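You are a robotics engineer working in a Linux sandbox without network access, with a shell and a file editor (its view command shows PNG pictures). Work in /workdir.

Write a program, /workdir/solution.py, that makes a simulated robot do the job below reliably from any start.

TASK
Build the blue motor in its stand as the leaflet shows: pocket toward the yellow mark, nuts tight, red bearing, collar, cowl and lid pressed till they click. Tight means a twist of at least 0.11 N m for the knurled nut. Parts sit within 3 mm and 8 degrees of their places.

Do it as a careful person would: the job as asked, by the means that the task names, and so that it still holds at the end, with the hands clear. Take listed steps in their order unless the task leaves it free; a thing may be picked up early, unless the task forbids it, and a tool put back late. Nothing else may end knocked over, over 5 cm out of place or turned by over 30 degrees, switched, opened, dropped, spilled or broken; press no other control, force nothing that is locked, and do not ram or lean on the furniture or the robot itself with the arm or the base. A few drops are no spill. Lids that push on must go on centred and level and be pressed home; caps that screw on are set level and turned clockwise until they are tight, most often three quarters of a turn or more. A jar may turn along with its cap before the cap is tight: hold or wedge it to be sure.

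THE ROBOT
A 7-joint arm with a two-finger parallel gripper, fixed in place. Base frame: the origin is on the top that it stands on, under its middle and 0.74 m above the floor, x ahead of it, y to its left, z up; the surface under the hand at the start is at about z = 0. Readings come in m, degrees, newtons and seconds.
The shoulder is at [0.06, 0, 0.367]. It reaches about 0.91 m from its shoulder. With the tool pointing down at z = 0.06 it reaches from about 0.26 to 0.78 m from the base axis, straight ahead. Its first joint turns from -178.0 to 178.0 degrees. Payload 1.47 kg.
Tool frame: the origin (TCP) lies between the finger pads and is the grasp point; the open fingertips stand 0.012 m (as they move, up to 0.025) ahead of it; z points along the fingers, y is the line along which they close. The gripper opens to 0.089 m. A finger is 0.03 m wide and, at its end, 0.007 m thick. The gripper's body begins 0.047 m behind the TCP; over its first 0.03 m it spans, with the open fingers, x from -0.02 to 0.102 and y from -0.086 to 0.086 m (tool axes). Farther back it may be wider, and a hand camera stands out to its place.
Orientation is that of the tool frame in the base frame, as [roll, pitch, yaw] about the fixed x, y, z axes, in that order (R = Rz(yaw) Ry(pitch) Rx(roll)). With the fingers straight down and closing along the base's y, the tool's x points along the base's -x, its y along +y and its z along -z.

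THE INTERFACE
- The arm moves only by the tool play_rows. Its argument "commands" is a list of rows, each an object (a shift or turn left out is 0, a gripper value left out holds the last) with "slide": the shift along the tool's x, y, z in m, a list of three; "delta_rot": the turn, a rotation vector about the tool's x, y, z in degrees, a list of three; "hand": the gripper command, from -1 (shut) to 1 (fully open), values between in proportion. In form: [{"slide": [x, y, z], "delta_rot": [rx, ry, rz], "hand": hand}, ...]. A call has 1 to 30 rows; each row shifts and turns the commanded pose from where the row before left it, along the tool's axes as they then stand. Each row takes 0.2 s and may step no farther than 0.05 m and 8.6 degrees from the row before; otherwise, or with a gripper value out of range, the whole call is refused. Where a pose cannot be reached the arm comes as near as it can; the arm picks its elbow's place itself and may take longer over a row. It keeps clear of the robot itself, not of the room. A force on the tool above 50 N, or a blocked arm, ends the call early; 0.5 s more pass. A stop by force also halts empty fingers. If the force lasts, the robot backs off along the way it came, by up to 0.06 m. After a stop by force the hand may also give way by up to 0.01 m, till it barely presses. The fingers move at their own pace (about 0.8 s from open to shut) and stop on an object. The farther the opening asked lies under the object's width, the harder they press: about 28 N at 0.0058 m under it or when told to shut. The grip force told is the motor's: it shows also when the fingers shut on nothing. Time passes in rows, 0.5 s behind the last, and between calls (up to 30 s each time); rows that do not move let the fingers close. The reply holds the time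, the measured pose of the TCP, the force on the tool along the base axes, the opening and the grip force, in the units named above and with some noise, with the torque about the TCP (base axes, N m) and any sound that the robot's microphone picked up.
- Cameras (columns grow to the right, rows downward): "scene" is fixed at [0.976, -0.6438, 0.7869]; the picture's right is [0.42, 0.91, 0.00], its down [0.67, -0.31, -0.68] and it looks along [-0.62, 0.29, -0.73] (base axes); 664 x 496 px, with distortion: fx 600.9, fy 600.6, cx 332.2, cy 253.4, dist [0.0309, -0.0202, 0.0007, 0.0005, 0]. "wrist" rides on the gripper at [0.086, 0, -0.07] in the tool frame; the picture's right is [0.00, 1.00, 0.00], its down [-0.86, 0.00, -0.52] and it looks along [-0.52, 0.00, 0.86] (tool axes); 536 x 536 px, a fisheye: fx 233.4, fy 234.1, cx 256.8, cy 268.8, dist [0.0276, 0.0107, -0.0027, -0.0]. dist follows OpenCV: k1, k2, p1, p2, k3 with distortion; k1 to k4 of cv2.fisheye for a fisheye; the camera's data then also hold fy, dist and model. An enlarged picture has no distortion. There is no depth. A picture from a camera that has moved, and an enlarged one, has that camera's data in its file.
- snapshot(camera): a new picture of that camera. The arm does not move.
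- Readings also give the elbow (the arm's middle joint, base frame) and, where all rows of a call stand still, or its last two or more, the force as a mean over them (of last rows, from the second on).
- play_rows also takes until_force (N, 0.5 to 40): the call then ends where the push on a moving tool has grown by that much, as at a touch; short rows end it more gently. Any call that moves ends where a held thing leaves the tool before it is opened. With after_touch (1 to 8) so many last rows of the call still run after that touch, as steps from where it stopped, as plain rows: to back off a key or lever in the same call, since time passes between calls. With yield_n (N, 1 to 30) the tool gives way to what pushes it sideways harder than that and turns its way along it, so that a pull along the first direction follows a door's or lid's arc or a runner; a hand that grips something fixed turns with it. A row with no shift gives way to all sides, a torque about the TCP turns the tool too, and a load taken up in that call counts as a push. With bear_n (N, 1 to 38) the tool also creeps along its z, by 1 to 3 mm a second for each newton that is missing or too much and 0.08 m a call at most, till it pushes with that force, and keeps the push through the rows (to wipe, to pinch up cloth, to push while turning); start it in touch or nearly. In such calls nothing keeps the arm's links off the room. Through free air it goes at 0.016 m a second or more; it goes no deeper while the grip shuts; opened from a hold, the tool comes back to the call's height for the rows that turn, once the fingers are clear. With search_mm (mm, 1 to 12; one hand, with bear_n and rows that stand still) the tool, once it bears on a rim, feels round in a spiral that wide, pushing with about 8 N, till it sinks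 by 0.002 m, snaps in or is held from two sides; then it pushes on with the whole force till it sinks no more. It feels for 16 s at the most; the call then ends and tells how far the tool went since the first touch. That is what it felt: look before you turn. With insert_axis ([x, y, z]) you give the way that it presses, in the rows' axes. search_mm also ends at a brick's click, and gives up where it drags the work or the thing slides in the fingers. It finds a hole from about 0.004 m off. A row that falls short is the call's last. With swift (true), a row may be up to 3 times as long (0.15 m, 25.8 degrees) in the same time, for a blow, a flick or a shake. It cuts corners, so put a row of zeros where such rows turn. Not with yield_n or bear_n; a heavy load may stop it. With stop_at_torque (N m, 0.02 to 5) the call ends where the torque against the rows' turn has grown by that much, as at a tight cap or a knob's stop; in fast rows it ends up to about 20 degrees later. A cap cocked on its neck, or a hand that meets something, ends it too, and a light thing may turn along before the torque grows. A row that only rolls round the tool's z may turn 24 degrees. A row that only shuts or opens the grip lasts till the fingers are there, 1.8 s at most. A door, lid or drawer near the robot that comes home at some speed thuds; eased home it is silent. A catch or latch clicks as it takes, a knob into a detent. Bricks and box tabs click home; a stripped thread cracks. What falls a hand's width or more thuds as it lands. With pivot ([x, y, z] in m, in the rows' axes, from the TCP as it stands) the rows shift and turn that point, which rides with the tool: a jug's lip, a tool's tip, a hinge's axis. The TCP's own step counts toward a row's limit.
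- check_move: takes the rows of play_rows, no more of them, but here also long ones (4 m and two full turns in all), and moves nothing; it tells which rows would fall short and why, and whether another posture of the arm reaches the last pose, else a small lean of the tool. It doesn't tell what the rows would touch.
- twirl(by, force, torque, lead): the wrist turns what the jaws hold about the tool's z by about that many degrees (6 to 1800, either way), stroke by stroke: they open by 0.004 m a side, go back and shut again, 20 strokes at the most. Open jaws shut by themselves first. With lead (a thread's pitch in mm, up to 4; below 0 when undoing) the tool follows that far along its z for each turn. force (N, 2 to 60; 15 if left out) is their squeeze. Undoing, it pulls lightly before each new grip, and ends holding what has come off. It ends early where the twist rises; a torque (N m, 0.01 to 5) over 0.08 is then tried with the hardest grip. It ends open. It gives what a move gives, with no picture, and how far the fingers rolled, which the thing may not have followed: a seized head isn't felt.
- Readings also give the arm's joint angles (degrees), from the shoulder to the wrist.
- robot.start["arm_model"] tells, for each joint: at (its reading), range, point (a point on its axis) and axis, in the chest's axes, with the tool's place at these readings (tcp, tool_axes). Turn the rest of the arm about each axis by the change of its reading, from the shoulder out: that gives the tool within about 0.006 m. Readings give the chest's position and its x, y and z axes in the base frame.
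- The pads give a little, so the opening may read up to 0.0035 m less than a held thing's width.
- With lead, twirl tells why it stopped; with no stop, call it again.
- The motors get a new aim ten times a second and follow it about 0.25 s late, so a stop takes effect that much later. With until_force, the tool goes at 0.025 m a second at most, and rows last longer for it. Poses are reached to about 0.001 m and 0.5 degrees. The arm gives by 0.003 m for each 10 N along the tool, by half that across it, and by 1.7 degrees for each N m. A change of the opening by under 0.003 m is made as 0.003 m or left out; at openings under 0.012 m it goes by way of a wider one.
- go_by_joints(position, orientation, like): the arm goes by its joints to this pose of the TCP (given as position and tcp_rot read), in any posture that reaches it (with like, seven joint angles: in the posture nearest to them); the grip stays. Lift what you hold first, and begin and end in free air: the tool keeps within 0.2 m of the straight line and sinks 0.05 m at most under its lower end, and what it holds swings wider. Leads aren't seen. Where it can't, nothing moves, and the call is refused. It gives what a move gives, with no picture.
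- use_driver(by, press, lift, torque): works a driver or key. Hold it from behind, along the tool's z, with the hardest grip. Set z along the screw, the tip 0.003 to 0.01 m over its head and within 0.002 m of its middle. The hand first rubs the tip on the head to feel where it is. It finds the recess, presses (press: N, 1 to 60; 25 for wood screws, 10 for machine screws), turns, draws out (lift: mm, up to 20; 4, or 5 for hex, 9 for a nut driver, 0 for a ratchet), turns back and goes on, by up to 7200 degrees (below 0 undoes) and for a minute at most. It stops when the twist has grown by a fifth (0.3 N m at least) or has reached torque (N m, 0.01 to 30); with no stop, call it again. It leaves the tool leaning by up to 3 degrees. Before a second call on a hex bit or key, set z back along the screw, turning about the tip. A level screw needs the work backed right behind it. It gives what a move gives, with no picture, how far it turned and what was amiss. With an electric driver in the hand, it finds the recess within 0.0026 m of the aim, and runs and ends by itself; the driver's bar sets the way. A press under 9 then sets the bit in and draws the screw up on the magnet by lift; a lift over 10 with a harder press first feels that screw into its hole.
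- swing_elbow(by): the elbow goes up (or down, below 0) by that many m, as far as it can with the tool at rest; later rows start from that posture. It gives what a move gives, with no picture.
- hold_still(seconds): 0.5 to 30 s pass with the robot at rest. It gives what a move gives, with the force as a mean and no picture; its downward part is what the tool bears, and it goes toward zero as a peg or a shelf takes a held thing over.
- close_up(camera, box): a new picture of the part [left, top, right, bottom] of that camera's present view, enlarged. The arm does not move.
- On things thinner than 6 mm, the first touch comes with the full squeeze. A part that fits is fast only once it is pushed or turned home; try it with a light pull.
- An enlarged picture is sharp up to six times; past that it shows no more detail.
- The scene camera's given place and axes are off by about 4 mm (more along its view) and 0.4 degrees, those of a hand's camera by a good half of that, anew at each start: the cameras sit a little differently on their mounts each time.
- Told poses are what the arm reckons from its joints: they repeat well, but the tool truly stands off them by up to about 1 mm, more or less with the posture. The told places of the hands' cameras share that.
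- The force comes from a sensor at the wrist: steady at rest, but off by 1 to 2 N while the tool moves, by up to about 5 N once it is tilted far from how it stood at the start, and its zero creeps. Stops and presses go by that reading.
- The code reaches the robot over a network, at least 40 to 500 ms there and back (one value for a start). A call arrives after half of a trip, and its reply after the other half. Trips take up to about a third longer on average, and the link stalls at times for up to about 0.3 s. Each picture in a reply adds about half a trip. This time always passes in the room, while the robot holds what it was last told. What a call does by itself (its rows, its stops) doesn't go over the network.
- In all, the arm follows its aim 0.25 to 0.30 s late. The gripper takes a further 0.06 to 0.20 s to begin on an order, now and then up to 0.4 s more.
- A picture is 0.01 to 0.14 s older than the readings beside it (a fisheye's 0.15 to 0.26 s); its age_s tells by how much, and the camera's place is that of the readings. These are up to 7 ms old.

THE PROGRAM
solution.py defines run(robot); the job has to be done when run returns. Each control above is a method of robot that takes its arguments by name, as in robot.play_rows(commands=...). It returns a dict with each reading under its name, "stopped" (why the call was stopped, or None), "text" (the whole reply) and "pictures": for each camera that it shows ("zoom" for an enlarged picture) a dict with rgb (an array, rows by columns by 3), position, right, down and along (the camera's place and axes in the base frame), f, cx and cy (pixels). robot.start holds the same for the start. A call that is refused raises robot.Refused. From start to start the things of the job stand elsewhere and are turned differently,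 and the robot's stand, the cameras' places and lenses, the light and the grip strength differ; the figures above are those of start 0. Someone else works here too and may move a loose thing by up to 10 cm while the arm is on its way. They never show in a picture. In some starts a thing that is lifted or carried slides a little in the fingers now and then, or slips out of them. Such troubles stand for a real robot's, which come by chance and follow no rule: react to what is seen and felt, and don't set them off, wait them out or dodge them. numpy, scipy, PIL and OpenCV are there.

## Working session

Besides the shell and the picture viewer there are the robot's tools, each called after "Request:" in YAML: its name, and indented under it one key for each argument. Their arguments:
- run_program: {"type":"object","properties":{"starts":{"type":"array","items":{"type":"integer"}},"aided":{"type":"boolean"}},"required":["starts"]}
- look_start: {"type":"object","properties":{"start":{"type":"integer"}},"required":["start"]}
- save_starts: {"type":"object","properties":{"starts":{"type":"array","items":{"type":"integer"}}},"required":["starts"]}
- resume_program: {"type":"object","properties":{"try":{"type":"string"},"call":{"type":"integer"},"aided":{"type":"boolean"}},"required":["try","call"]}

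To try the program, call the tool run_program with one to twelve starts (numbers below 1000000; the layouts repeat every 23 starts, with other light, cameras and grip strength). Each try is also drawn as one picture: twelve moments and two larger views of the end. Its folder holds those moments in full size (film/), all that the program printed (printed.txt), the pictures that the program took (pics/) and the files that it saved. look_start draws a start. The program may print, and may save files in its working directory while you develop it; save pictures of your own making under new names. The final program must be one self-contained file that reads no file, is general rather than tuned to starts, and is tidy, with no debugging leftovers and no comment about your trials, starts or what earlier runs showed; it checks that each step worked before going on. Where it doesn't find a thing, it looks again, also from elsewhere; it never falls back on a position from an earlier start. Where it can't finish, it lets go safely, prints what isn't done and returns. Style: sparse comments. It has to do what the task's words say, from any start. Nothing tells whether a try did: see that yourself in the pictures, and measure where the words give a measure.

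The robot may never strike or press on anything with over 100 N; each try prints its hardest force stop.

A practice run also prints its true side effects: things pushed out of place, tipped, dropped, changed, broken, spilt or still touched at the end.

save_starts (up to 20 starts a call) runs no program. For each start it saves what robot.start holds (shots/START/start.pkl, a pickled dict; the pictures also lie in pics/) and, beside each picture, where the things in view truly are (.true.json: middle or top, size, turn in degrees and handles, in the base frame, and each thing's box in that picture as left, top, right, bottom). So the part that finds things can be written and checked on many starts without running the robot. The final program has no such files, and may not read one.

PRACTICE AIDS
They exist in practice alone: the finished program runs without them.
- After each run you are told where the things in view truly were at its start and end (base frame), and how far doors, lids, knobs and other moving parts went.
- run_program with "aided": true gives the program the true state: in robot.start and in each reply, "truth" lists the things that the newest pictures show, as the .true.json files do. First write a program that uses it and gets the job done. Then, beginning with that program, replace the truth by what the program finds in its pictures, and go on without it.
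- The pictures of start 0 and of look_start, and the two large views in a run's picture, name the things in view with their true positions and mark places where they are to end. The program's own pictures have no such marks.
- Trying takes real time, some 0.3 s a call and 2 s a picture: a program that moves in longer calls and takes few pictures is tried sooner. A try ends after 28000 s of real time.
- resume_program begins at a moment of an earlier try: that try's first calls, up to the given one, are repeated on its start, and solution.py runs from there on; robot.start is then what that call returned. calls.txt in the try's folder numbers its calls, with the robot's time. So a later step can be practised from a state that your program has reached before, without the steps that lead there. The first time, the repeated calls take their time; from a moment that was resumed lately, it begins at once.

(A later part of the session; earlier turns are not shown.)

```bash
cd /workdir && cat src/i_bench.py
```

```text
CARRY = 0.025
TALL = (DRIVE, STATOR, ROTOR, COWL, CAPACITOR)


@dataclass
class Held:
    """A part in the hand: its foot in the tool frame, and its turn against the hand's heading."""
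    kind: Kind
    foot: np.ndarray
    yaw: float
    grasp: Grasp


class Bench:
    """Knows what stands where, and picks up and sets down loose parts."""

    def __init__(self, robot):
        self.arm = Arm(robot)
        self.eye = Eye(self.arm)
        self.loose, self.built = [], []
        self.held = None

    def wanted(self, kind):
        return (4 if kind is NUT else 1) - sum(part.kind is kind for part in self.built) - bool(self.held and self.held.kind is kind)

    def known(self, kind):
        """The surest sightings of a kind, as many as are still wanted."""
        return sorted((part for part in self.loose if part.kind is kind and part.sure), key=lambda part: -part.trust)[:self.wanted(kind)]

    def standing(self):
        return [part for part in self.loose if part in self.known(part.kind) or part.sure > 0.55 and self.wanted(part.kind)]

    def room(self, *without):
        return self.fixed.plus(part for part in self.standing() + self.built if part not in without)

    def go(self, *poses, **options):
        if not self.arm.move(*poses, **options):
            raise Blocked(f"the arm was stopped: {self.arm.stopped}")
        self.arm.settle()

    def way_over(self, goal):
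        return self.arm.pose.at(max(TRAVEL, self.arm.p[2])), goal.at(max(TRAVEL, goal.p[2]))

    def travel(self, goal):
        """Up, across and down to goal, with an empty hand."""
        self.go(*self.way_over(goal))
        self.arm.raise_elbow()
        if goal.p[2] < TRAVEL:
            self.go(goal)

    def carry(self, goal):
        """Takes the held part to goal, no higher than what stands in the way asks for."""
        arm, held, room = self.arm, self.held, self.room()
        disc = Grid([0, 0], 0.07, 0.07, 0.005).points(0).reshape(-1, 3)
        load = held.foot + disc[np.linalg.norm(disc, axis=1) <= held.kind.radius] @ arm.axes
        heights = arm.p[2] - self.foot[2] + np.arange(CARRY, 0.17, 0.01)
        way = [arm.pose, *arm.pose.way_to(goal.at(arm.p[2]), 0.015)]
        z = [next((z for z in heights if room.clearance(pose.at(z), arm.opening, arm.opening, load) > 0.014), heights[-1])
             for pose in way] + [goal.p[2]]
        z = np.minimum(np.maximum.accumulate(z), np.maximum.accumulate(z[::-1])[::-1])
        steps = [pose.at(max(z[k:k + 2])) for k in range(len(way) - 1) for pose in way[k:k + 2]]
        self.go(*steps, goal, step=0.017)

    def align(self, goal):
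        """Takes out what a long move has left over."""
        for _ in range(3):
            if np.linalg.norm(self.arm.p - goal.p) > 0.6 * MM or abs(wrap(self.arm.pose.heading - goal.heading)) > 0.6:
                self.go(goal)

    def find_stand(self):
        arm, eye = self.arm, self.eye
        grid = Grid([0.45, 0], 0.5, 0.75, 2 * MM)
        found = [c for picture in arm.robot.start["pictures"].values()
                 for c in stand_candidates(View(picture, colour_gain(picture["rgb"])), grid)]
        guesses = [xy for _, xy in sorted(found, key=lambda c: -c[0]) if 0.25 < apart(xy, SHOULDER) < 0.7]
        for guess in guesses + [SHOULDER + 0.42 * toward(a) for a in (0, -35, 35)]:
            az = azimuth(guess)
            top = eye.above(at_height(SHOULDER + max(apart(guess, SHOULDER), 0.38) * toward(az), 0), az, 0.36)
            arm.raise_elbow()
            self.go(arm.pose.at(0.36), Pose(top.p, az + np.clip(arm.pose.roll, -120, 120)), top)
            arm.raise_elbow()
            arm.rest()
            eye.gain = colour_gain(eye.wide().picture["rgb"])
            view = eye.look(at_height(guess, 0.04)[None], 0.19)
            for _, xy in stand_candidates(view, Grid(guess, 0.15, 0.15, MM)):
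                yaw, share = mark_yaw(view, at_height(xy, 0))
                if share > 0.25 and self.measure_stand(at_height(xy, 0), yaw):
                    return
        raise Trouble("the stand was not found")

    def measure_stand(self, middle, yaw):
        arm, eye, az = self.arm, self.eye, azimuth(middle)
        views = []
        for roll, over in ((-100, True), (-100, False), (0, False), (0, True), (100, True), (100, False)):
            self.go(eye.above(middle, az + roll, 0.175) if over else Pose(at_height(middle, 0.175), az + roll))
            arm.raise_elbow()
            arm.rest()
            views.append(eye.look(at_height(middle, 0.02)[None], 0.088))
        self.stand, self.yaw, mount, quality = calibrate(views, middle, yaw)
        if quality > 0.5:
            eye.mount = mount
        return quality > 0.5

    def sweep(self, middle, half_x, half_y, roll=0):
        az = azimuth(middle)
        self.travel(Pose(at_height(SHOULDER + np.clip(apart(middle, SHOULDER) - 0.04, 0.33, 0.64) * toward(az), 0.33), az + roll))
        self.arm.rest()
        return self.eye.sweep(middle, half_x, half_y, self.yaw), Grid(middle, half_x + 0.04, half_y + 0.03, MM, self.yaw)

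    def survey(self):
        sweeps = [self.sweep(self.stand + x * toward(self.yaw), 0.16, 0.235) for x in (-0.26, 0.02, 0.3)]
        self.top = stitched([sweeps[k][0] for k in (0, 2, 1)], Grid(self.stand, 0.5, 0.32, MM, self.yaw))
        leaflet, yaw, share = find_leaflet(self.top, self.stand, self.yaw)
        if share < 0.4:
            raise Trouble("the leaflet was not found")
        self.fixed = Room(np.vstack([ROBOT_SOLIDS, Part(STAND, self.stand, self.yaw).solids]), leaflet, yaw)
        for sweep in sweeps:
            self.chart(*sweep)
        for kind in LOOKS:
            self.search(kind, self.wanted(kind))

    def spot(self, view, grid, kinds=LOOKS):
        return spot_parts(view, grid, [kind for kind in kinds if self.wanted(kind)], self.fixed, self.built)

    def chart(self, view, grid, kinds=LOOKS):
        """Enters what a view shows; of two sightings in one place the surer one stays."""
        for part in self.spot(view, grid, kinds):
            rivals = [old for old in self.loose if apart(old.p, part.p) < 0.4 * (old.kind.width + part.kind.width) + 0.002]
            same = [old for old in rivals if old.kind is part.kind and apart(old.p, part.p) < 0.004]
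            if same:
                same[0].sure = max(same[0].sure, part.sure)
            elif all(old.sure < part.sure for old in rivals):
                self.loose = [old for old in self.loose if old not in rivals] + [part]

    def search(self, kind, count=1, near=None):
        """Looks over the bench, from ever new places, till that many of a kind are known."""
        spots = [(self.stand + turn("z", self.yaw) @ [x, y, 0], roll)
                 for xs, y, roll in (((-0.26, 0.02, 0.3), 0.1, 0), ((-0.26, 0.02, 0.3), -0.12, 0), ((-0.38, -0.12, 0.16, 0.4), 0.0, 70))
                 for x in xs]
        if near is not None:
            spots = [(near, 0), *sorted(spots, key=lambda spot: apart(spot[0], near) + spot[1])]
        for middle, roll in spots:
            if sum(part.trust > 0.3 for part in self.known(kind)) < count:
                self.chart(*self.sweep(middle, 0.14, 0.14, roll))

    def viewpoint(self, p):
        az, r = azimuth(p), apart(p, SHOULDER)
        if r > 0.33:
            return Pose(at_height(SHOULDER + np.clip(r - 0.085, 0.3, 0.68) * toward(az), TRAVEL), az)
        aside = -60 if toward(az + 90) @ toward(self.yaw + 90) > 0 else 60
        return Pose(at_height(SHOULDER + 0.29 * toward(az), TRAVEL), az + aside)

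    def look_at(self, part, spare):
        self.arm.rest()
        return self.eye.look(part.edges, spare)

    def measure(self, part):
        """Looks at a part and its neighbours from above and corrects its place; one that is not there is struck off."""
        self.travel(self.viewpoint(part.p))
        view = self.look_at(part, 0.015)
        seen = sight(view, part.kind, part.p)
        if seen.sure > 0.4:
            part.p, part.yaw = seen.p, seen.yaw
        else:
            part.sure, part.doubts = 0.0, part.doubts + 1
        self.chart(self.eye.look(part.p[None], 0.085), Grid(part.p, 0.11, 0.11, MM))
        self.chart(self.eye.wide(), Grid((part.p + self.stand) / 2, *(np.abs(part.p - self.stand)[:2] / 2 + 0.15), 2 * MM), TALL)
        return view if seen.sure > 0.4 and part in self.loose else None

    def lift(self, part, grasp, first_view):
        """Grips a part; False if it has moved, is out of reach or was missed."""
        arm, kind = self.arm, part.kind
        over = grasp.pose.shifted((kind.height - kind.tips + 0.03) * UP)
        if not arm.can_reach(*self.way_over(over), grasp.pose):
            part.misses.append((grasp.pose, np.inf))
            return False
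        part.misses.append((grasp.pose, 2))
        self.travel(over)
        arm.grip(grasp.opening)
        view = self.look_at(part, 0.008)
        if fit_place([view], part).sure < 0.25:
            return False
        seen = fit_place([first_view, view], part)
        spin = seen.yaw - part.yaw
        pose = Pose(seen.p + turn("z", spin) @ (grasp.pose.p - part.p), grasp.pose.heading + spin, grasp.pose.tilt)
        part.p, part.yaw = seen.p, seen.yaw
        self.align(pose.at(over.p[2]))
        if not arm.move(pose, step=0.003, until_force=8):
            if arm.p[2] > pose.p[2] + 1.5 * MM:
                return False
            self.go(arm.pose.shifted(MM * UP))
        arm.grip(0)
        arm.rest()
        if abs(arm.opening - grasp.width) > 0.0045:
            part.doubts += 1
            arm.grip(grasp.opening)
            return False
        self.held = Held(kind, (part.p - arm.p) @ arm.axes * [1, 0, 1], part.yaw - arm.pose.heading, grasp)
        arm.holding = arm.opening
        self.loose.remove(part)
        return True

    def holding_at(self, foot, heading):
        """The pose that brings the held part's foot to this place."""
        tilt = self.held.grasp.pose.tilt
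        return Pose(foot - Pose(foot, heading, tilt).axes @ self.held.foot, heading, tilt)

    @property
    def foot(self):
        return self.arm.p + self.arm.axes @ self.held.foot

    def let_go(self, gap=0.008):
        arm, held = self.arm, self.held
        part = Part(held.kind, self.foot, arm.pose.heading + held.yaw)
        self.held, arm.holding = None, 0.0
        arm.grip(held.grasp.width + gap)
        self.go(arm.pose.shifted((held.kind.height - held.kind.tips + 0.012) * UP), step=0.01)
        return part

    def bare(self, p, radius):
        return colours(self.top.plan(Grid(p, radius, radius, 2 * MM), 0.0))["white"].mean() < 0.03

    def free_spots(self, part, grasp):
        """Bare places near a part where this grasp can set it down and a plain one can take it up later."""
        kind = part.kind
        room = self.room(part).plus([Part(MOTOR, self.stand, self.yaw)])
        spots = Grid(self.stand, 0.3, 0.18, 0.015, self.yaw).points(0).reshape(-1, 3)
        radius = np.linalg.norm(spots[:, :2] - SHOULDER[:2], axis=1)
        gap = np.minimum(room.distance(spots + MM * UP) - kind.radius, 0.035)
        good = (radius > 0.3) & (radius < 0.64) & (gap > 0.015) & (np.linalg.norm(spots - self.stand, axis=1) > 0.12)
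        spots, cost = spots[good], (np.linalg.norm(spots - part.p, axis=1) - 15 * gap)[good]
        for spot in spots[np.argsort(cost)]:
            spin = azimuth(spot) - azimuth(part.p)
            pose = Pose(spot + turn("z", spin) @ (grasp.pose.p - part.p), grasp.pose.heading + spin, grasp.pose.tilt)
            there = Part(kind, spot, part.yaw + spin)
            if self.bare(spot, kind.radius + 0.015) and reachable(pose) \
                    and self.room(part).clearance(pose, grasp.width, grasp.opening) > 0.008 \
                    and plan_grasp(there, room, True, self.suits(there), 0.008):
                yield spot, pose.heading

    def suits(self, part):
        """The stator has to be held so that the last joint can turn its pocket to the mark."""
        return lambda heading: part.kind is not STATOR or abs(wrap(self.yaw + heading - part.yaw - azimuth(self.stand))) < MAX_ROLL

    def set_down(self):
        """Puts the held part on a free spot."""
        arm, held = self.arm, self.held
        part = Part(held.kind, self.foot, arm.pose.heading + held.yaw)
        for spot, heading in self.free_spots(part, replace(held.grasp, pose=arm.pose)):
            over = self.holding_at(spot + 0.012 * UP, heading)
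            if arm.can_reach(arm.pose.shifted(0.03 * UP), over):
                self.carry(over)
                arm.move(over.shifted(-0.013 * UP), step=0.0012, until_force=3)
                self.loose.append(self.let_go())
                self.loose[-1].p[2] = 0
                return
        raise Trouble(f"there is no room to set the {held.kind.name} down")

    def fetch(self, part, view=None):
        """Brings a part to a free spot."""
        view = view or self.measure(part)
        grasp = view and plan_grasp(part, self.room(part), False)
        if grasp and next(self.free_spots(part, grasp), None) and self.lift(part, grasp, view):
            self.set_down()

    def easiest_to_move(self, part, extra=()):
        """A part that no plain grasp can take, or a neighbour that hems it in."""
        def cost(other):
            grasp = plan_grasp(other, self.room(other), False)
            if grasp is None or other is part:
                return grasp.cost if grasp else np.inf
            room = self.room(part, other).plus(extra)
            return grasp.cost + (2 if plan_grasp(part, room, True, self.suits(part), 0.003) else
                                 15 if plan_grasp(part, room, False) else 30 + 100 * apart(part.p, other.p))

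        own = cost(part)
        near = [other for other in self.standing() if other.kind is not REST and apart(other.p, part.p) < 0.16]
        return part if own < 4 else min(near, key=cost)

    def take(self, kind):
        last = None
        for _ in range(14):
            self.search(kind, near=last)
            if not self.known(kind):
                raise Trouble(f"the {kind.name} was not found")
            part = min(self.known(kind), key=lambda part: (len(part.misses), apart(part.p, self.stand)))
            last, view = part.p, self.measure(part)
            if view is None:
                continue
            grasp = plan_grasp(part, self.room(part), True, self.suits(part))
            if grasp is None:
                other = self.easiest_to_move(part)
                self.fetch(other, view if other is part else None)
            elif self.lift(part, grasp, view):
                return
        raise Trouble(f"the {kind.name} could not be picked up")

    def hemmed_in(self):
        """Parts by the stand that a plain grasp could not take at their turn, with the motor grown beside them."""
        for k, kind in enumerate(KINDS[1:], 1):
            for part in self.known(kind):
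                later = [other for other in self.standing() if other is not part and other.kind not in KINDS[:k]]
                room = self.fixed.plus(later + [Part(MOTOR, self.stand, self.yaw)])
                if apart(part.p, self.stand) < 0.16 and not plan_grasp(part, room, True, self.suits(part), 0.003):
                    yield part

    def clear_stand(self):
        for _ in range(10):
            part = min(self.hemmed_in(), key=lambda part: len(part.misses), default=None)
            if part is None:
                return
            self.fetch(self.easiest_to_move(part, [Part(MOTOR, self.stand, self.yaw)]))

    def start_over(self, trouble):
        """After a slip or a stop: frees the hand and looks for what has fallen."""
        arm, held = self.arm, self.held
        if isinstance(trouble, Slipped):
            lost = self.foot
            self.held, arm.holding = None, 0.0
            self.go(arm.pose.at(max(arm.p[2] + 0.02, TRAVEL)))
            self.chart(*self.sweep(at_height(lost, 0), 0.14, 0.14))
        elif held:
            self.set_down()
```

```bash
cd /workdir && cat src/j_job.py; cat mk.sh trace.py lg.sh
```

```text
@dataclass
class Seat:
    """Heights (mm) of a part's foot where it meets its place and where it comes to rest, and the push that gets it there.

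    The fingertips can go no lower than floor. A part that clicks is then pressed, with the fingers gap apart, till they stand at the height home.
    """
    entry: float
    rest: float
    push: float = 5
    presses: tuple = ()
    home: float = 0.0
    gap: float = 0.0
    floor: float = 0.0


SEATS = {DRIVE: Seat(49, 40, 8), RED_BEARING: Seat(52, 44, 5, (15, 20, 25, 30, 35), 52.3, floor=53), STATOR: Seat(53, 49, 8),
         ROTOR: Seat(54, 10, 8), SPACER: Seat(138, 90, floor=93.6), GREEN_BEARING: Seat(138, 97), SHIELD: Seat(124, 96, 8),
         NUT: Seat(119, 111.7, 4), FAN: Seat(138, 114.7), COLLAR: Seat(138, 127, 5, (15, 20, 25, 30, 35), 135.1, 0.0085),
         COWL: Seat(130, 107, 5, (15, 20, 25, 30, 35), 142.8), CAPACITOR: Seat(80, 53), LID: Seat(97, 83, 5, (8, 11, 14, 17, 20), 101.1)}
NUT_TOP, NUT_PITCH, NUT_TORQUE = 0.1212, 0.8, 0.15


class Job(Bench):
    def build(self):
        self.find_stand()
        self.frame = Part(DRIVE, self.stand, self.yaw)
        self.survey()
        self.persist(self.clear_stand)
        for kind in KINDS:
            while self.wanted(kind):
                self.persist(self.fit_in, kind)

    def persist(self, step, *args):
        for _ in range(4):
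            try:
                return step(*args)
            except (Slipped, Blocked) as trouble:
                self.start_over(trouble)
        step(*args)

    def place_of(self, kind):
        if kind is NUT:
            x, y = corners(ROD * MM)[(0, 2, 1, 3)[sum(part.kind is NUT for part in self.built)]]
            p = self.frame.p + turn("z", self.frame.yaw) @ [x, y, 0]
        elif kind in (CAPACITOR, LID):
            p = self.pocket
        else:
            p = self.shaft if kind in (SPACER, GREEN_BEARING, FAN, COLLAR) else self.frame.p
        return at_height(p, SEATS[kind].rest * MM)

    def square_heading(self, offset=0.0):
        az = azimuth(self.stand)
        return az + wrap(self.frame.yaw - offset - az, 90)

    def heading_for(self, kind):
        if kind in (CAPACITOR, LID):
            outward = wrap(self.yaw - 90 - azimuth(self.stand))
            return azimuth(self.stand) + (outward if abs(outward) < 110 else wrap(outward, 180))
        if kind is STATOR:
            return self.yaw - self.held.yaw
        return self.square_heading(self.held.yaw if kind.period else 0.0)

    def fit_in(self, kind):
        place, heading = self.bring(kind)
        clicks = self.arm.clicks
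        self.insert(place, heading, SEATS[kind])
        if kind is NUT:
            self.screw_down(place, heading)
        else:
            pose = self.arm.pose
            self.let_go()
            if SEATS[kind].presses:
                self.press(kind, place, heading, clicks)
            part = self.inspect(kind, place)
            if kind is STATOR:
                self.straighten(part, pose)
        self.built.append(Part(kind, place, self.frame.yaw))

    def bring(self, kind):
        """Holds a part over its place. One that has slid in the fingers is put down and gripped anew."""
        for regrips_left in (2, 1, 0):
            self.take(kind)
            place, heading = self.place_of(kind), self.heading_for(kind)
            self.carry(self.holding_at(at_height(place, self.hover(kind)), heading))
            self.arm.raise_elbow()
            off, quality = self.in_hand()
            if quality > 0.3 and abs(off[0]) < 2.5 * MM:
                self.held.foot[1] = np.clip(off[1], -1.2 * MM, 1.2 * MM)
                break
            if regrips_left:
                self.set_down()
        return place, heading

    def hover(self, kind):
        return max([0.05] + [part.p[2] + part.kind.height for part in self.built]) + 0.015

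    def in_hand(self):
        """How far off its place in the tool frame the camera sees the held part, and how well."""
        arm, held = self.arm, self.held
        arm.rest()
        part = Part(held.kind, self.foot, arm.pose.heading + held.yaw)
        view = self.eye.look(part.edges, 0.008)
        seen = fit_place([view], best_place(view, part, 6 * MM, 0.75 * MM))
        return (seen.p - part.p) @ arm.axes, seen.sure

    def insert(self, place, heading, seat):
        """Lowers the held part into its place, feeling for it where it stops short."""
        arm, kind = self.arm, self.held.kind
        lowest = max(seat.rest * MM, seat.floor * MM - kind.tips)
        for _ in range(3):
            self.align(self.holding_at(at_height(place, self.foot[2]), heading))
            over = self.holding_at(at_height(place, (seat.entry + 3) * MM), heading)
            if arm.move(over, step=0.005, until_force=8):
                self.align(over)
            arm.bear(seat.push, 2 + (self.foot[2] - lowest) / 0.014, yield_n=3)
            if self.foot[2] > lowest + 0.003:
                arm.bear(8, 1, search_mm=3)
                arm.bear(seat.push, 1 + max(0.0, self.foot[2] - lowest) / 0.014, yield_n=3)
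            if self.foot[2] < lowest + 0.003:
                return
            self.go(arm.pose.at(over.p[2] + 0.005), step=0.005)
        raise Blocked(f"the {kind.name} does not go into its place")

    def touch(self, place, heading, height, gap=0.0):
        """Sets the fingertips down lightly on what stands at this place."""
        arm = self.arm
        over = Pose(at_height(place, height + 0.007 + tip_reach(gap)), heading)
        self.go(arm.pose.at(max(TRAVEL, arm.p[2])))
        arm.grip(gap)
        self.travel(over.shifted(0.015 * UP))
        self.align(over.shifted(0.015 * UP))
        if arm.move(over, step=0.004, until_force=4):
            self.align(over)
        arm.bear(4, 2.4, yield_n=3)

    def press(self, kind, place, heading, clicks):
        arm, seat = self.arm, SEATS[kind]
        for _ in range(3):
            self.touch(place, heading, seat.home * MM + 0.002, seat.gap)
            for force in seat.presses:
                if arm.clicks == clicks:
                    arm.bear(force, 2.4, yield_n=3)
            height = arm.tips[2] / MM - seat.home
            self.go(arm.pose.shifted(0.01 * UP), step=0.005)
            if height < (1.2 if arm.clicks > clicks else 0.3):
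                return
            clicks, place = arm.clicks, self.inspect(kind, place).p
        raise Trouble(f"the {kind.name} does not click home")

    def straighten(self, stator, pose):
        """Twists the stator in its seat till its pocket faces the mark."""
        for _ in range(3):
            askew = wrap(stator.yaw - self.yaw)
            if abs(askew) < 2:
                return
            self.travel(Pose(at_height(stator.p, TRAVEL), pose.heading + askew))
            self.arm.grip(STATOR.width + 0.01)
            self.go(self.arm.pose.at(pose.p[2]), step=0.005)
            self.arm.grip(0)
            self.go(Pose(self.arm.p, pose.heading))
            self.arm.grip(STATOR.width + 0.01)
            stator = self.inspect(STATOR, stator.p)

    def screw_down(self, place, heading):
        arm, tight = self.arm, 0
        arm.holding = 0.0
        for _ in range(9):
            stop = arm.twirl(by=1800, lead=NUT_PITCH, torque=NUT_TORQUE, force=15)["stopped"] or ""
            twist = re.search(r"([\d.]+) N m", stop)
            tight = tight + 1 if "rose to the torque" in stop or twist and float(twist[1]) > 0.125 else 0
            if tight == 2:
                break
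        self.let_go()
        self.go(arm.pose.at(TRAVEL))
        arm.unwind()
        self.touch(place, heading, NUT_TOP)
        height = arm.tips[2]
        self.go(arm.pose.shifted(0.01 * UP), step=0.005)
        if tight < 2 or abs(height - NUT_TOP) > 0.0012:
            raise Trouble("a nut is not tight")

    def locate(self, kind, place, back):
        """Where a part sits near this place, and the view of it from above."""
        part = Part(kind, place, self.yaw if kind is STATOR else self.frame.yaw)
        heading = self.heading_for(kind) if kind in (CAPACITOR, LID) else self.square_heading()
        self.travel(self.eye.above(place - back * toward(heading), heading, TRAVEL))
        view = self.look_at(part, 0.008)
        return fit_place([view], best_place(view, part, 4 * MM, 0.75 * MM, range(-12, 13, 3))), view

    def inspect(self, kind, place):
        """Makes sure that a part sits in its place, and takes the next ones' places from it."""
        for back in (0.0, 0.02, -0.015):
            part, view = self.locate(kind, place, back)
            if part.sure > 0.3:
                break
        else:
            raise Trouble(f"the {kind.name} does not sit in its place")
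        if kind in (DRIVE, SHIELD):
            self.frame = part
        elif kind is RED_BEARING:
            self.frame.p = part.p
        elif kind is STATOR:
            self.pocket = part.p - POCKET * MM * toward(part.yaw + 90)
        elif kind is CAPACITOR:
            self.pocket = part.p
        if kind in (ROTOR, SPACER, SHIELD, FAN):
            tip = fit_place([view], best_place(view, Part(SHAFT_TIP, at_height(part.p, 0)), 2 * MM, 0.25 * MM))
            self.shaft = tip.p if tip.sure > 0.6 else part.p
        return part


def run(robot):
    job = Job(robot)
    try:
        job.build()
    except Trouble as trouble:
        print("Not finished:", trouble)
#!/bin/bash
cd /workdir
python3 - "$@" <<'P'
import glob,sys
s='\n\n'.join(open(f).read() for f in sorted(glob.glob('src/[a-y]_*.py')))
for f in sys.argv[1:]: s+=open(f).read()
open('solution.py','w').write(s); compile(s,'s','exec')
P


# ---- development tracing (not part of the final program)
import pickle,time,traceback
np.set_printoptions(precision=1,suppress=True,linewidth=200)
TR={'drive end shield':DRIVE,'blue motor stator':STATOR,'cage rotor':ROTOR,'bearing spacer':SPACER,'green sealed bearing':GREEN_BEARING,'fan end shield':SHIELD,'cooling fan':FAN,'little yellow capacitor':CAPACITOR,'red sealed bearing':RED_BEARING,'knurled nut':NUT,'fan collar':COLLAR,'blue fan cowl':COWL,'pocket lid':LID}
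LOG=open('log.txt','w',buffering=1)
def log(*a): print(f'[{PX.n}]',*a,file=LOG)
class Proxy:
    def __init__(s,r): s.r=r; s.n=0; s.start=r.start; s.Refused=r.Refused; s.last=r.start; s.truth=[]
    def __getattr__(s,k):
        f=getattr(s.r,k)
        def g(**a):
            s.n+=1; s.last=r=f(**a)
            if r.get('truth') and k in('close_up','snapshot'): s.truth=r['truth']
            if k in('twirl',) or (r.get('stopped') or 'heard' in r['text'] or 'short' in r['text'] or 'out of reach' in r['text']): log('   *',k,{x:y for x,y in a.items() if x!='commands'},extra(r))
            return r
        return g
def extra(r):
    return ' | '.join(l for l in r['text'].split('\n') if not l.startswith(('time','position','tcp_rot','ft_force','moment','grip_','joint','elbow','chest','truth')))[:300]
def rel(p): return (np.array(p)-JOB.stand)@turn('z',JOB.yaw)*1000 if hasattr(JOB,'stand') else np.array(p)*1000
def tru(kind,p):
    T=[t for t in PX.truth if TR.get(t['name']) is kind]
    if not T: return ''
    t=min(T,key=lambda t:apart(t['centre'],p)); return f"TRUE {rel(t['centre'])} z{t['foot_top_z']} tilt{t['tilt']} yaw{t['yaw']}"
def hook(cls,name,after):
    f=getattr(cls,name)
    def g(s,*a,**k):
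        r=f(s,*a,**k); after(s,r,*a,**k); return r
    setattr(cls,name,g)
def where(): return ('foot',rel(JOB.foot)) if JOB.held else ('tips',rel(JOB.arm.tips))
hook(Bench,'survey',lambda s,r:log('survey',s.stand*1000,'%.1f'%s.yaw,'mount',s.eye.mount*1000,' '.join('%s:%.2f'%(p.kind.name[:5],p.sure) for p in s.loose)) or pickle.dump((s.stand,s.yaw,s.eye.mount,s.eye.gain,s.fixed.leaflet,s.fixed.leaflet_yaw),open('cal.pkl','wb')))
hook(Bench,'sweep',lambda s,r,m,*a:log('sweep',rel(m)))
hook(Bench,'measure',lambda s,r,p:log('measure' if r else 'measure MISS',p.kind.name,rel(p.p),'%.2f'%p.sure,tru(p.kind,p.p),'extra:',[(x.kind.name[:5],round(float(x.sure),2),rel(x.p).round()[:2].tolist()) for x in s.loose if x.sure and s.wanted(x.kind) and x not in s.known(x.kind)]))
hook(Bench,'lift',lambda s,r,p,g,v:log('lift' if r else 'lift FAIL',p.kind.name,rel(p.p),'cost %.1f tilt %d'%(g.cost,g.pose.tilt),'roll %.0f w %.1f'%(g.pose.roll,s.arm.opening*1000),s.held and s.held.foot*1000,'' if r else str(p.misses[-1][1])+tru(p.kind,p.p)))
hook(Bench,'set_down',lambda s,r,*a:log('set_down',rel(s.loose[-1].p)))
hook(Arm,'bear',lambda s,r,f,t,**k:log('  bear',f,*k,*where(),'w %.1f'%(s.opening*1000),r.get('mean force','')))
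hook(Job,'in_hand',lambda s,r:log('  in hand',s.held.kind.name[:5],'d',r[0]*1000,'q %.2f'%r[1],rel(s.foot),'w %.1f'%(s.arm.opening*1000),tru(s.held.kind,s.foot)))
hook(Job,'locate',lambda s,r,k,p,b:log('  locate',k.name,rel(r[0].p),'yaw %.1f q %.2f'%(wrap(r[0].yaw-s.yaw),r[0].sure),tru(k,p)))
hook(Job,'fit_in',lambda s,r,k:log('DONE',k.name,'t %.0f'%s.arm.reply['time'],'shaft',rel(s.shaft) if hasattr(s,'shaft') else ''))
_so=Bench.start_over
def so(s,t):
    k=s.held and s.held.kind; p=s.held and s.foot
    log('TROUBLE',repr(t),k and k.name,s.held and rel(p)); print('!',type(t).__name__,k and k.name,s.held and rel(p)); _so(s,t); log('after',k and tru(k,p))
Bench.start_over=so
_init=Job.__init__
def init(s,robot):
    global JOB
    JOB=s; _init(s,robot)
Job.__init__=init
_run=run
def run(robot):
    global PX
    PX=Proxy(robot); t=time.time(); c=time.process_time()
    try: _run(PX)
    except Exception: traceback.print_exc(file=LOG); print(traceback.format_exc()[-400:])
    print('built',len(JOB.built),'calls',PX.n,'real %.0f cpu %.0f'%(time.time()-t,time.process_time()-c))
#!/bin/bash
# lg.sh run start [pattern]
grep -E "${3:-.}" runs/$(printf %03d $1)_start$2/log.txt | grep -v "swing_elbow\|twirl\|changed by as much" | sed 's/; the commanded.*//; s/ extra: \[\]//; s/  */ /g' | cut -c1-${W:-170}
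```

View /workdir/start0/pics/000_scene.png

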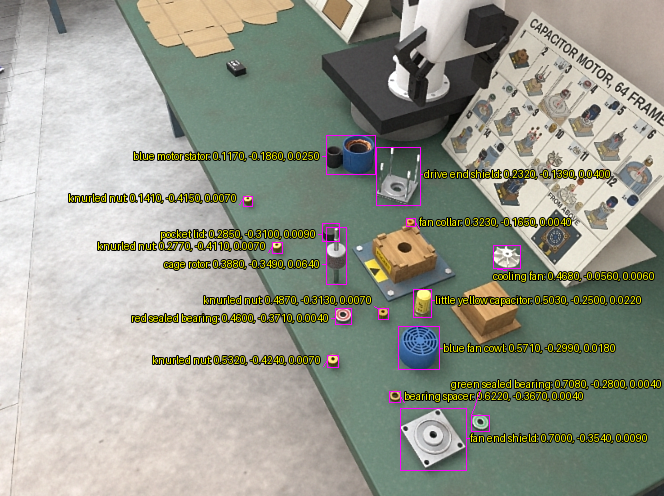

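```bash
cd /workdir && ls; cat dev.py t6.py t7.py t15.py rec.py pics.py; ls runs | tail -30
```

```text
base.py
dev.py
exp1.py
exp2.py
exp3.py
exp4.py
gather.py
kin0.py
layouts.pkl
lg.sh
mk.sh
mont.py
pics
pics.py
rec.py
rect.py
runs
shots
solution.py
src
src_019
start0
t1.py
t10.py
t11.py
t12.py
t13.py
t14.py
t15.py
t16.py
t17.py
t18.py
t2.py
t3.py
t4.py
t5.py
t6.py
t7.py
t8.py
t9.py
trace.py
truth.py
v
import glob,pickle,sys
for f in sorted(glob.glob('/workdir/src/[a-y]_*.py')): exec(compile(open(f).read(),f,'exec'))
from truth import *
from mont import mont
np.set_printoptions(precision=3,suppress=True,linewidth=150)
def draw(view,edges,s=1):
    im=np.clip(view.rgb,0,255).astype(np.uint8)[:,:,::-1].copy()
    if s!=1: im=cv2.resize(im,None,fx=s,fy=s,interpolation=cv2.INTER_CUBIC)
    for u,v in view.project(edges[:,:3]): cv2.circle(im,(int(((u+.5)*s-.5)*16),int(((v+.5)*s-.5)*16)),12,(255,0,255),-1,cv2.LINE_AA,4)
    return im
def grid_img(view,o,ex,ey,x0,x1,y0,y1,s,grid=5,gamma=0.8):
    xs=np.arange(x0,x1,s);ys=np.arange(y0,y1,s)
    X,Y=np.meshgrid(xs,ys)
    im=view.sample(view.project(o+(X[...,None]*np.array(ex)+Y[...,None]*np.array(ey))/1000))[:,:,::-1]
    im=(255*np.clip(im/255.,0,1)**gamma).astype(np.uint8).copy()
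    if grid:
        ov=im.copy()
        for x in range(int(np.ceil(x0/grid))*grid,int(x1),grid):
            c=int(round((x-x0)/s)); cv2.line(ov,(c,0),(c,len(ys)),(0,0,255),1)
        for y in range(int(np.ceil(y0/grid))*grid,int(y1),grid):
            c=int(round((y-y0)/s)); cv2.line(ov,(0,c),(len(xs),c),(0,0,255),1)
        im=cv2.addWeighted(im,0.75,ov,0.25,0)
        for x in range(int(np.ceil(x0/grid/2))*grid*2,int(x1),grid*2): cv2.putText(im,str(x),(int((x-x0)/s)-8,10),0,0.35,(255,255,0),1)
        for y in range(int(np.ceil(y0/grid/2))*grid*2,int(y1),grid*2): cv2.putText(im,str(-y),(0,int((y-y0)/s)+3),0,0.35,(255,255,0),1)
    return im
from dev import *
TR=dict(zip('drive red stator rotor spacer green shield nut fan collar cowl cap lid'.split(),KINDS))
def parts_of(i):
    return [Part(TR[SH[t['name']]],at_height(t['centre'],0)+(0.0163*toward(t['yaw']+90) if 'stator' in t['name'] else 0),t['yaw']) for t in things(i) if t['name'] in SH]
def stand_of(i):
    s=start(i); G=Grid([0.45,0],0.5,0.75,0.002)
    best=max([(c[0],c[1],p) for p in s['pictures'].values() for c in stand_candidates(View(p,colour_gain(p['rgb'])),G)],key=lambda c:c[0])
    S=at_height(best[1],0); v=View(best[2],colour_gain(best[2]['rgb']))
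    yaw=max((mark_yaw(View(p,colour_gain(p['rgb'])),S) for p in s['pictures'].values()),key=lambda c:c[1])[0]
    return S,round(yaw/45)*45
if __name__=='__main__':
    L={}
    for i in range(23):
        S,yaw=stand_of(i); P=parts_of(i); L[i]=(S,yaw)
        q=np.array([(p.p-S)@turn('z',yaw) for p in P])*1000
        near=[(p.kind.name,(p.p[:2]*1000).round(),p.yaw) for p in P if apart(p.p,SHOULDER)<0.2]
        print(i,len(P),(S[:2]*1000).round(),yaw,'base',(-S@turn('z',yaw)*1000)[:2].round(),'x',q[:,0].min().round(),q[:,0].max().round(),'y',q[:,1].min().round(),q[:,1].max().round(),near,[t['name'] for t in things(i) if t['name'] not in SH])
    pickle.dump(L,open('layouts.pkl','wb'))
from t6 import *
import time
L=pickle.load(open('layouts.pkl','rb')); L[14]=(L[14][0],0); L[20]=(L[20][0],0)
Z={DRIVE:40,RED_BEARING:43,STATOR:47,ROTOR:12,SPACER:89,GREEN_BEARING:96,SHIELD:94,FAN:115,COLLAR:127,COWL:104}
for i in range(23):
    S,yaw=L[i]; P=parts_of(i); t=time.time()
    rest=Part(REST,S+turn('z',yaw)@[0.16,0.065,0],yaw)
    def room(ps): return Room(np.vstack([ROBOT_SOLIDS,placed_solids(STAND_SOLIDS,S,yaw),rest.solids]+[p.solids for p in ps]),S+0.205*toward(yaw+90),toward(yaw+90))
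    order=sorted(P,key=lambda p:KINDS.index(p.kind)); out=[]
    for k,p in enumerate(order):
        built=[Part(q.kind,at_height(S,Z[q.kind]*MM),yaw) for q in order[:k] if q.kind in Z]
        r=room(built+order[k+1:])
        g=plan_grasp(p,r,True)
        if g is None:
            s=f'{p.kind.name[:7]} r{apart(p.p,SHOULDER):.2f}'
            for r in (room([q for q in P if q is not p]),r):
                g=plan_grasp(p,r,False)
                s+=' NONE' if g is None else f' t{g.pose.tilt} h{g.pose.roll:.0f} c{r.clearance(g.pose,g.width,g.opening)*1000:.0f}'+('hub' if g.width!=p.kind.width else '')
            out.append(s)
    print(i,'; '.join(out),'%.0fs'%(time.time()-t))
from t13 import *
import time
from multiprocessing import Pool
def one(s):
    stand,yaw,gain,out=D[s]; t=time.time()
    sw=[V(o[2]) for o in out[:3]]
    plan=stitched([sw[0],sw[2],sw[1]],Grid(stand,0.5,0.32,MM,yaw))
    lp,ly,ls=find_leaflet(plan,stand,yaw)
    room=Room(np.vstack([ROBOT_SOLIDS,placed_solids(STAND_SOLIDS,stand,yaw)]),lp,ly)
    P=[Part(NAME[o[0]],o[1]) for o in out[3:]]+[Part(REST,stand+turn('z',yaw)@[0.16,0.062,0],yaw)]
    res=[]
    for j,(tag,c,pic) in enumerate(out):
        v=V(pic); G=Grid(c,0.2,0.26,MM,yaw) if j<3 else Grid(c,0.1,0.1,MM,yaw)
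        F=spot_parts(v,G,room); seen=set()
        for sc,p in F:
            m=[x for x in P if x.kind is p.kind and apart(x.p,p.p)<0.006]
            n=min(P,key=lambda x:apart(x.p,p.p))
            if m: seen.add(id(m[0]))
            g=(p.p-c)@turn('z',yaw)
            if not m or (abs(g[0])<0.145 if j<3 else apart(p.p,c)<0.006): res.append((s,j,p.kind.name,bool(m),sc,n.kind.name,apart(n.p,p.p)))
        for x in P:
            g=(x.p-c)@turn('z',yaw)
            if id(x) not in seen and (abs(g[0])<0.145 if j<3 else apart(x.p,c)<0.001): res.append((s,j,x.kind.name,True,0,'',0))
    return res
cv2.setNumThreads(1)
R=sum(Pool(2).map(one,RUNS),[])
for k in LOOKS:
    for sweep in (1,0):
        T=sorted([r for r in R if r[2]==k.name and r[3] and (r[1]<3)==sweep],key=lambda r:r[4]); F=sorted([r for r in R if r[2]==k.name and not r[3] and (r[1]<3)==sweep],key=lambda r:-r[4])
        print('%-8s'%k.name[:8],'SW' if sweep else 'top','T',' '.join('%.2f(%d.%d)'%(r[4],r[0],r[1]) for r in T[:3]),'med %.2f'%np.median([r[4] for r in T] or [0]),' F',' '.join('%.2f(%d.%d %s+%.0f)'%(r[4],r[0],r[1],r[5][:5],r[6]*1000) for r in F[:3]))
from dev import *
import pics,re
def cal(r,s):
    stand,yaw,mount,gain,lp,ly=pickle.load(open(f'runs/{r:03d}_start{s}/cal.pkl','rb'))
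    return stand,yaw,mount,gain,Room(np.vstack([ROBOT_SOLIDS,Part(STAND,stand,yaw).solids]),lp,ly)
def view(r,s,c):
    stand,yaw,mount,gain,_=cal(r,s)
    return View(load(pics.zooms(f'runs/{r:03d}_start{s}')[c]),gain,mount)
def world(r,s,q):
    stand,yaw=cal(r,s)[:2]; return stand+turn('z',yaw)@(np.array(q,float)*MM)
import sys,glob,json,cv2,re
from mont import mont
def zooms(run):
    """call number -> picture file"""
    calls=[l.split() for l in open(f'{run}/calls.txt')]; n=[int(c[0]) for c in calls if c[3]=='close_up']
    return dict(zip(n,sorted(glob.glob(f'{run}/pics/*zoom.png'),key=lambda f:int(re.findall(r'(\d+)_zoom',f)[0]))))
if __name__=='__main__':
    ims=[]
    for a in sys.argv[3:]:
        r,s,c=a.split(':'); Z=zooms(f'runs/{int(r):03d}_start{s}'); lo,hi=(c.split('-')*2)[:2]
        for n in Z:
            if int(lo)<=n<=int(hi):
                im=cv2.imread(Z[n]); cv2.putText(im,f'{s}:{n}',(4,22),0,0.8,(0,255,255),2); ims.append(im)
    mont(ims,'v/a.png',int(sys.argv[1]),float(sys.argv[2]))
018_start57
018_start6
018_start68
019_start0
019_start1
019_start2
019_start3
019_start4
019_start5
019_start6
019_start7
020_start0
021_start4
022_start0
023_start0
023_start3
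023_start6
024_start11
024_start13
024_start14
024_start19
024_start2
024_start20
024_start22
024_start3
024_start4
024_start6
024_start7
024_start8
025_start4
```

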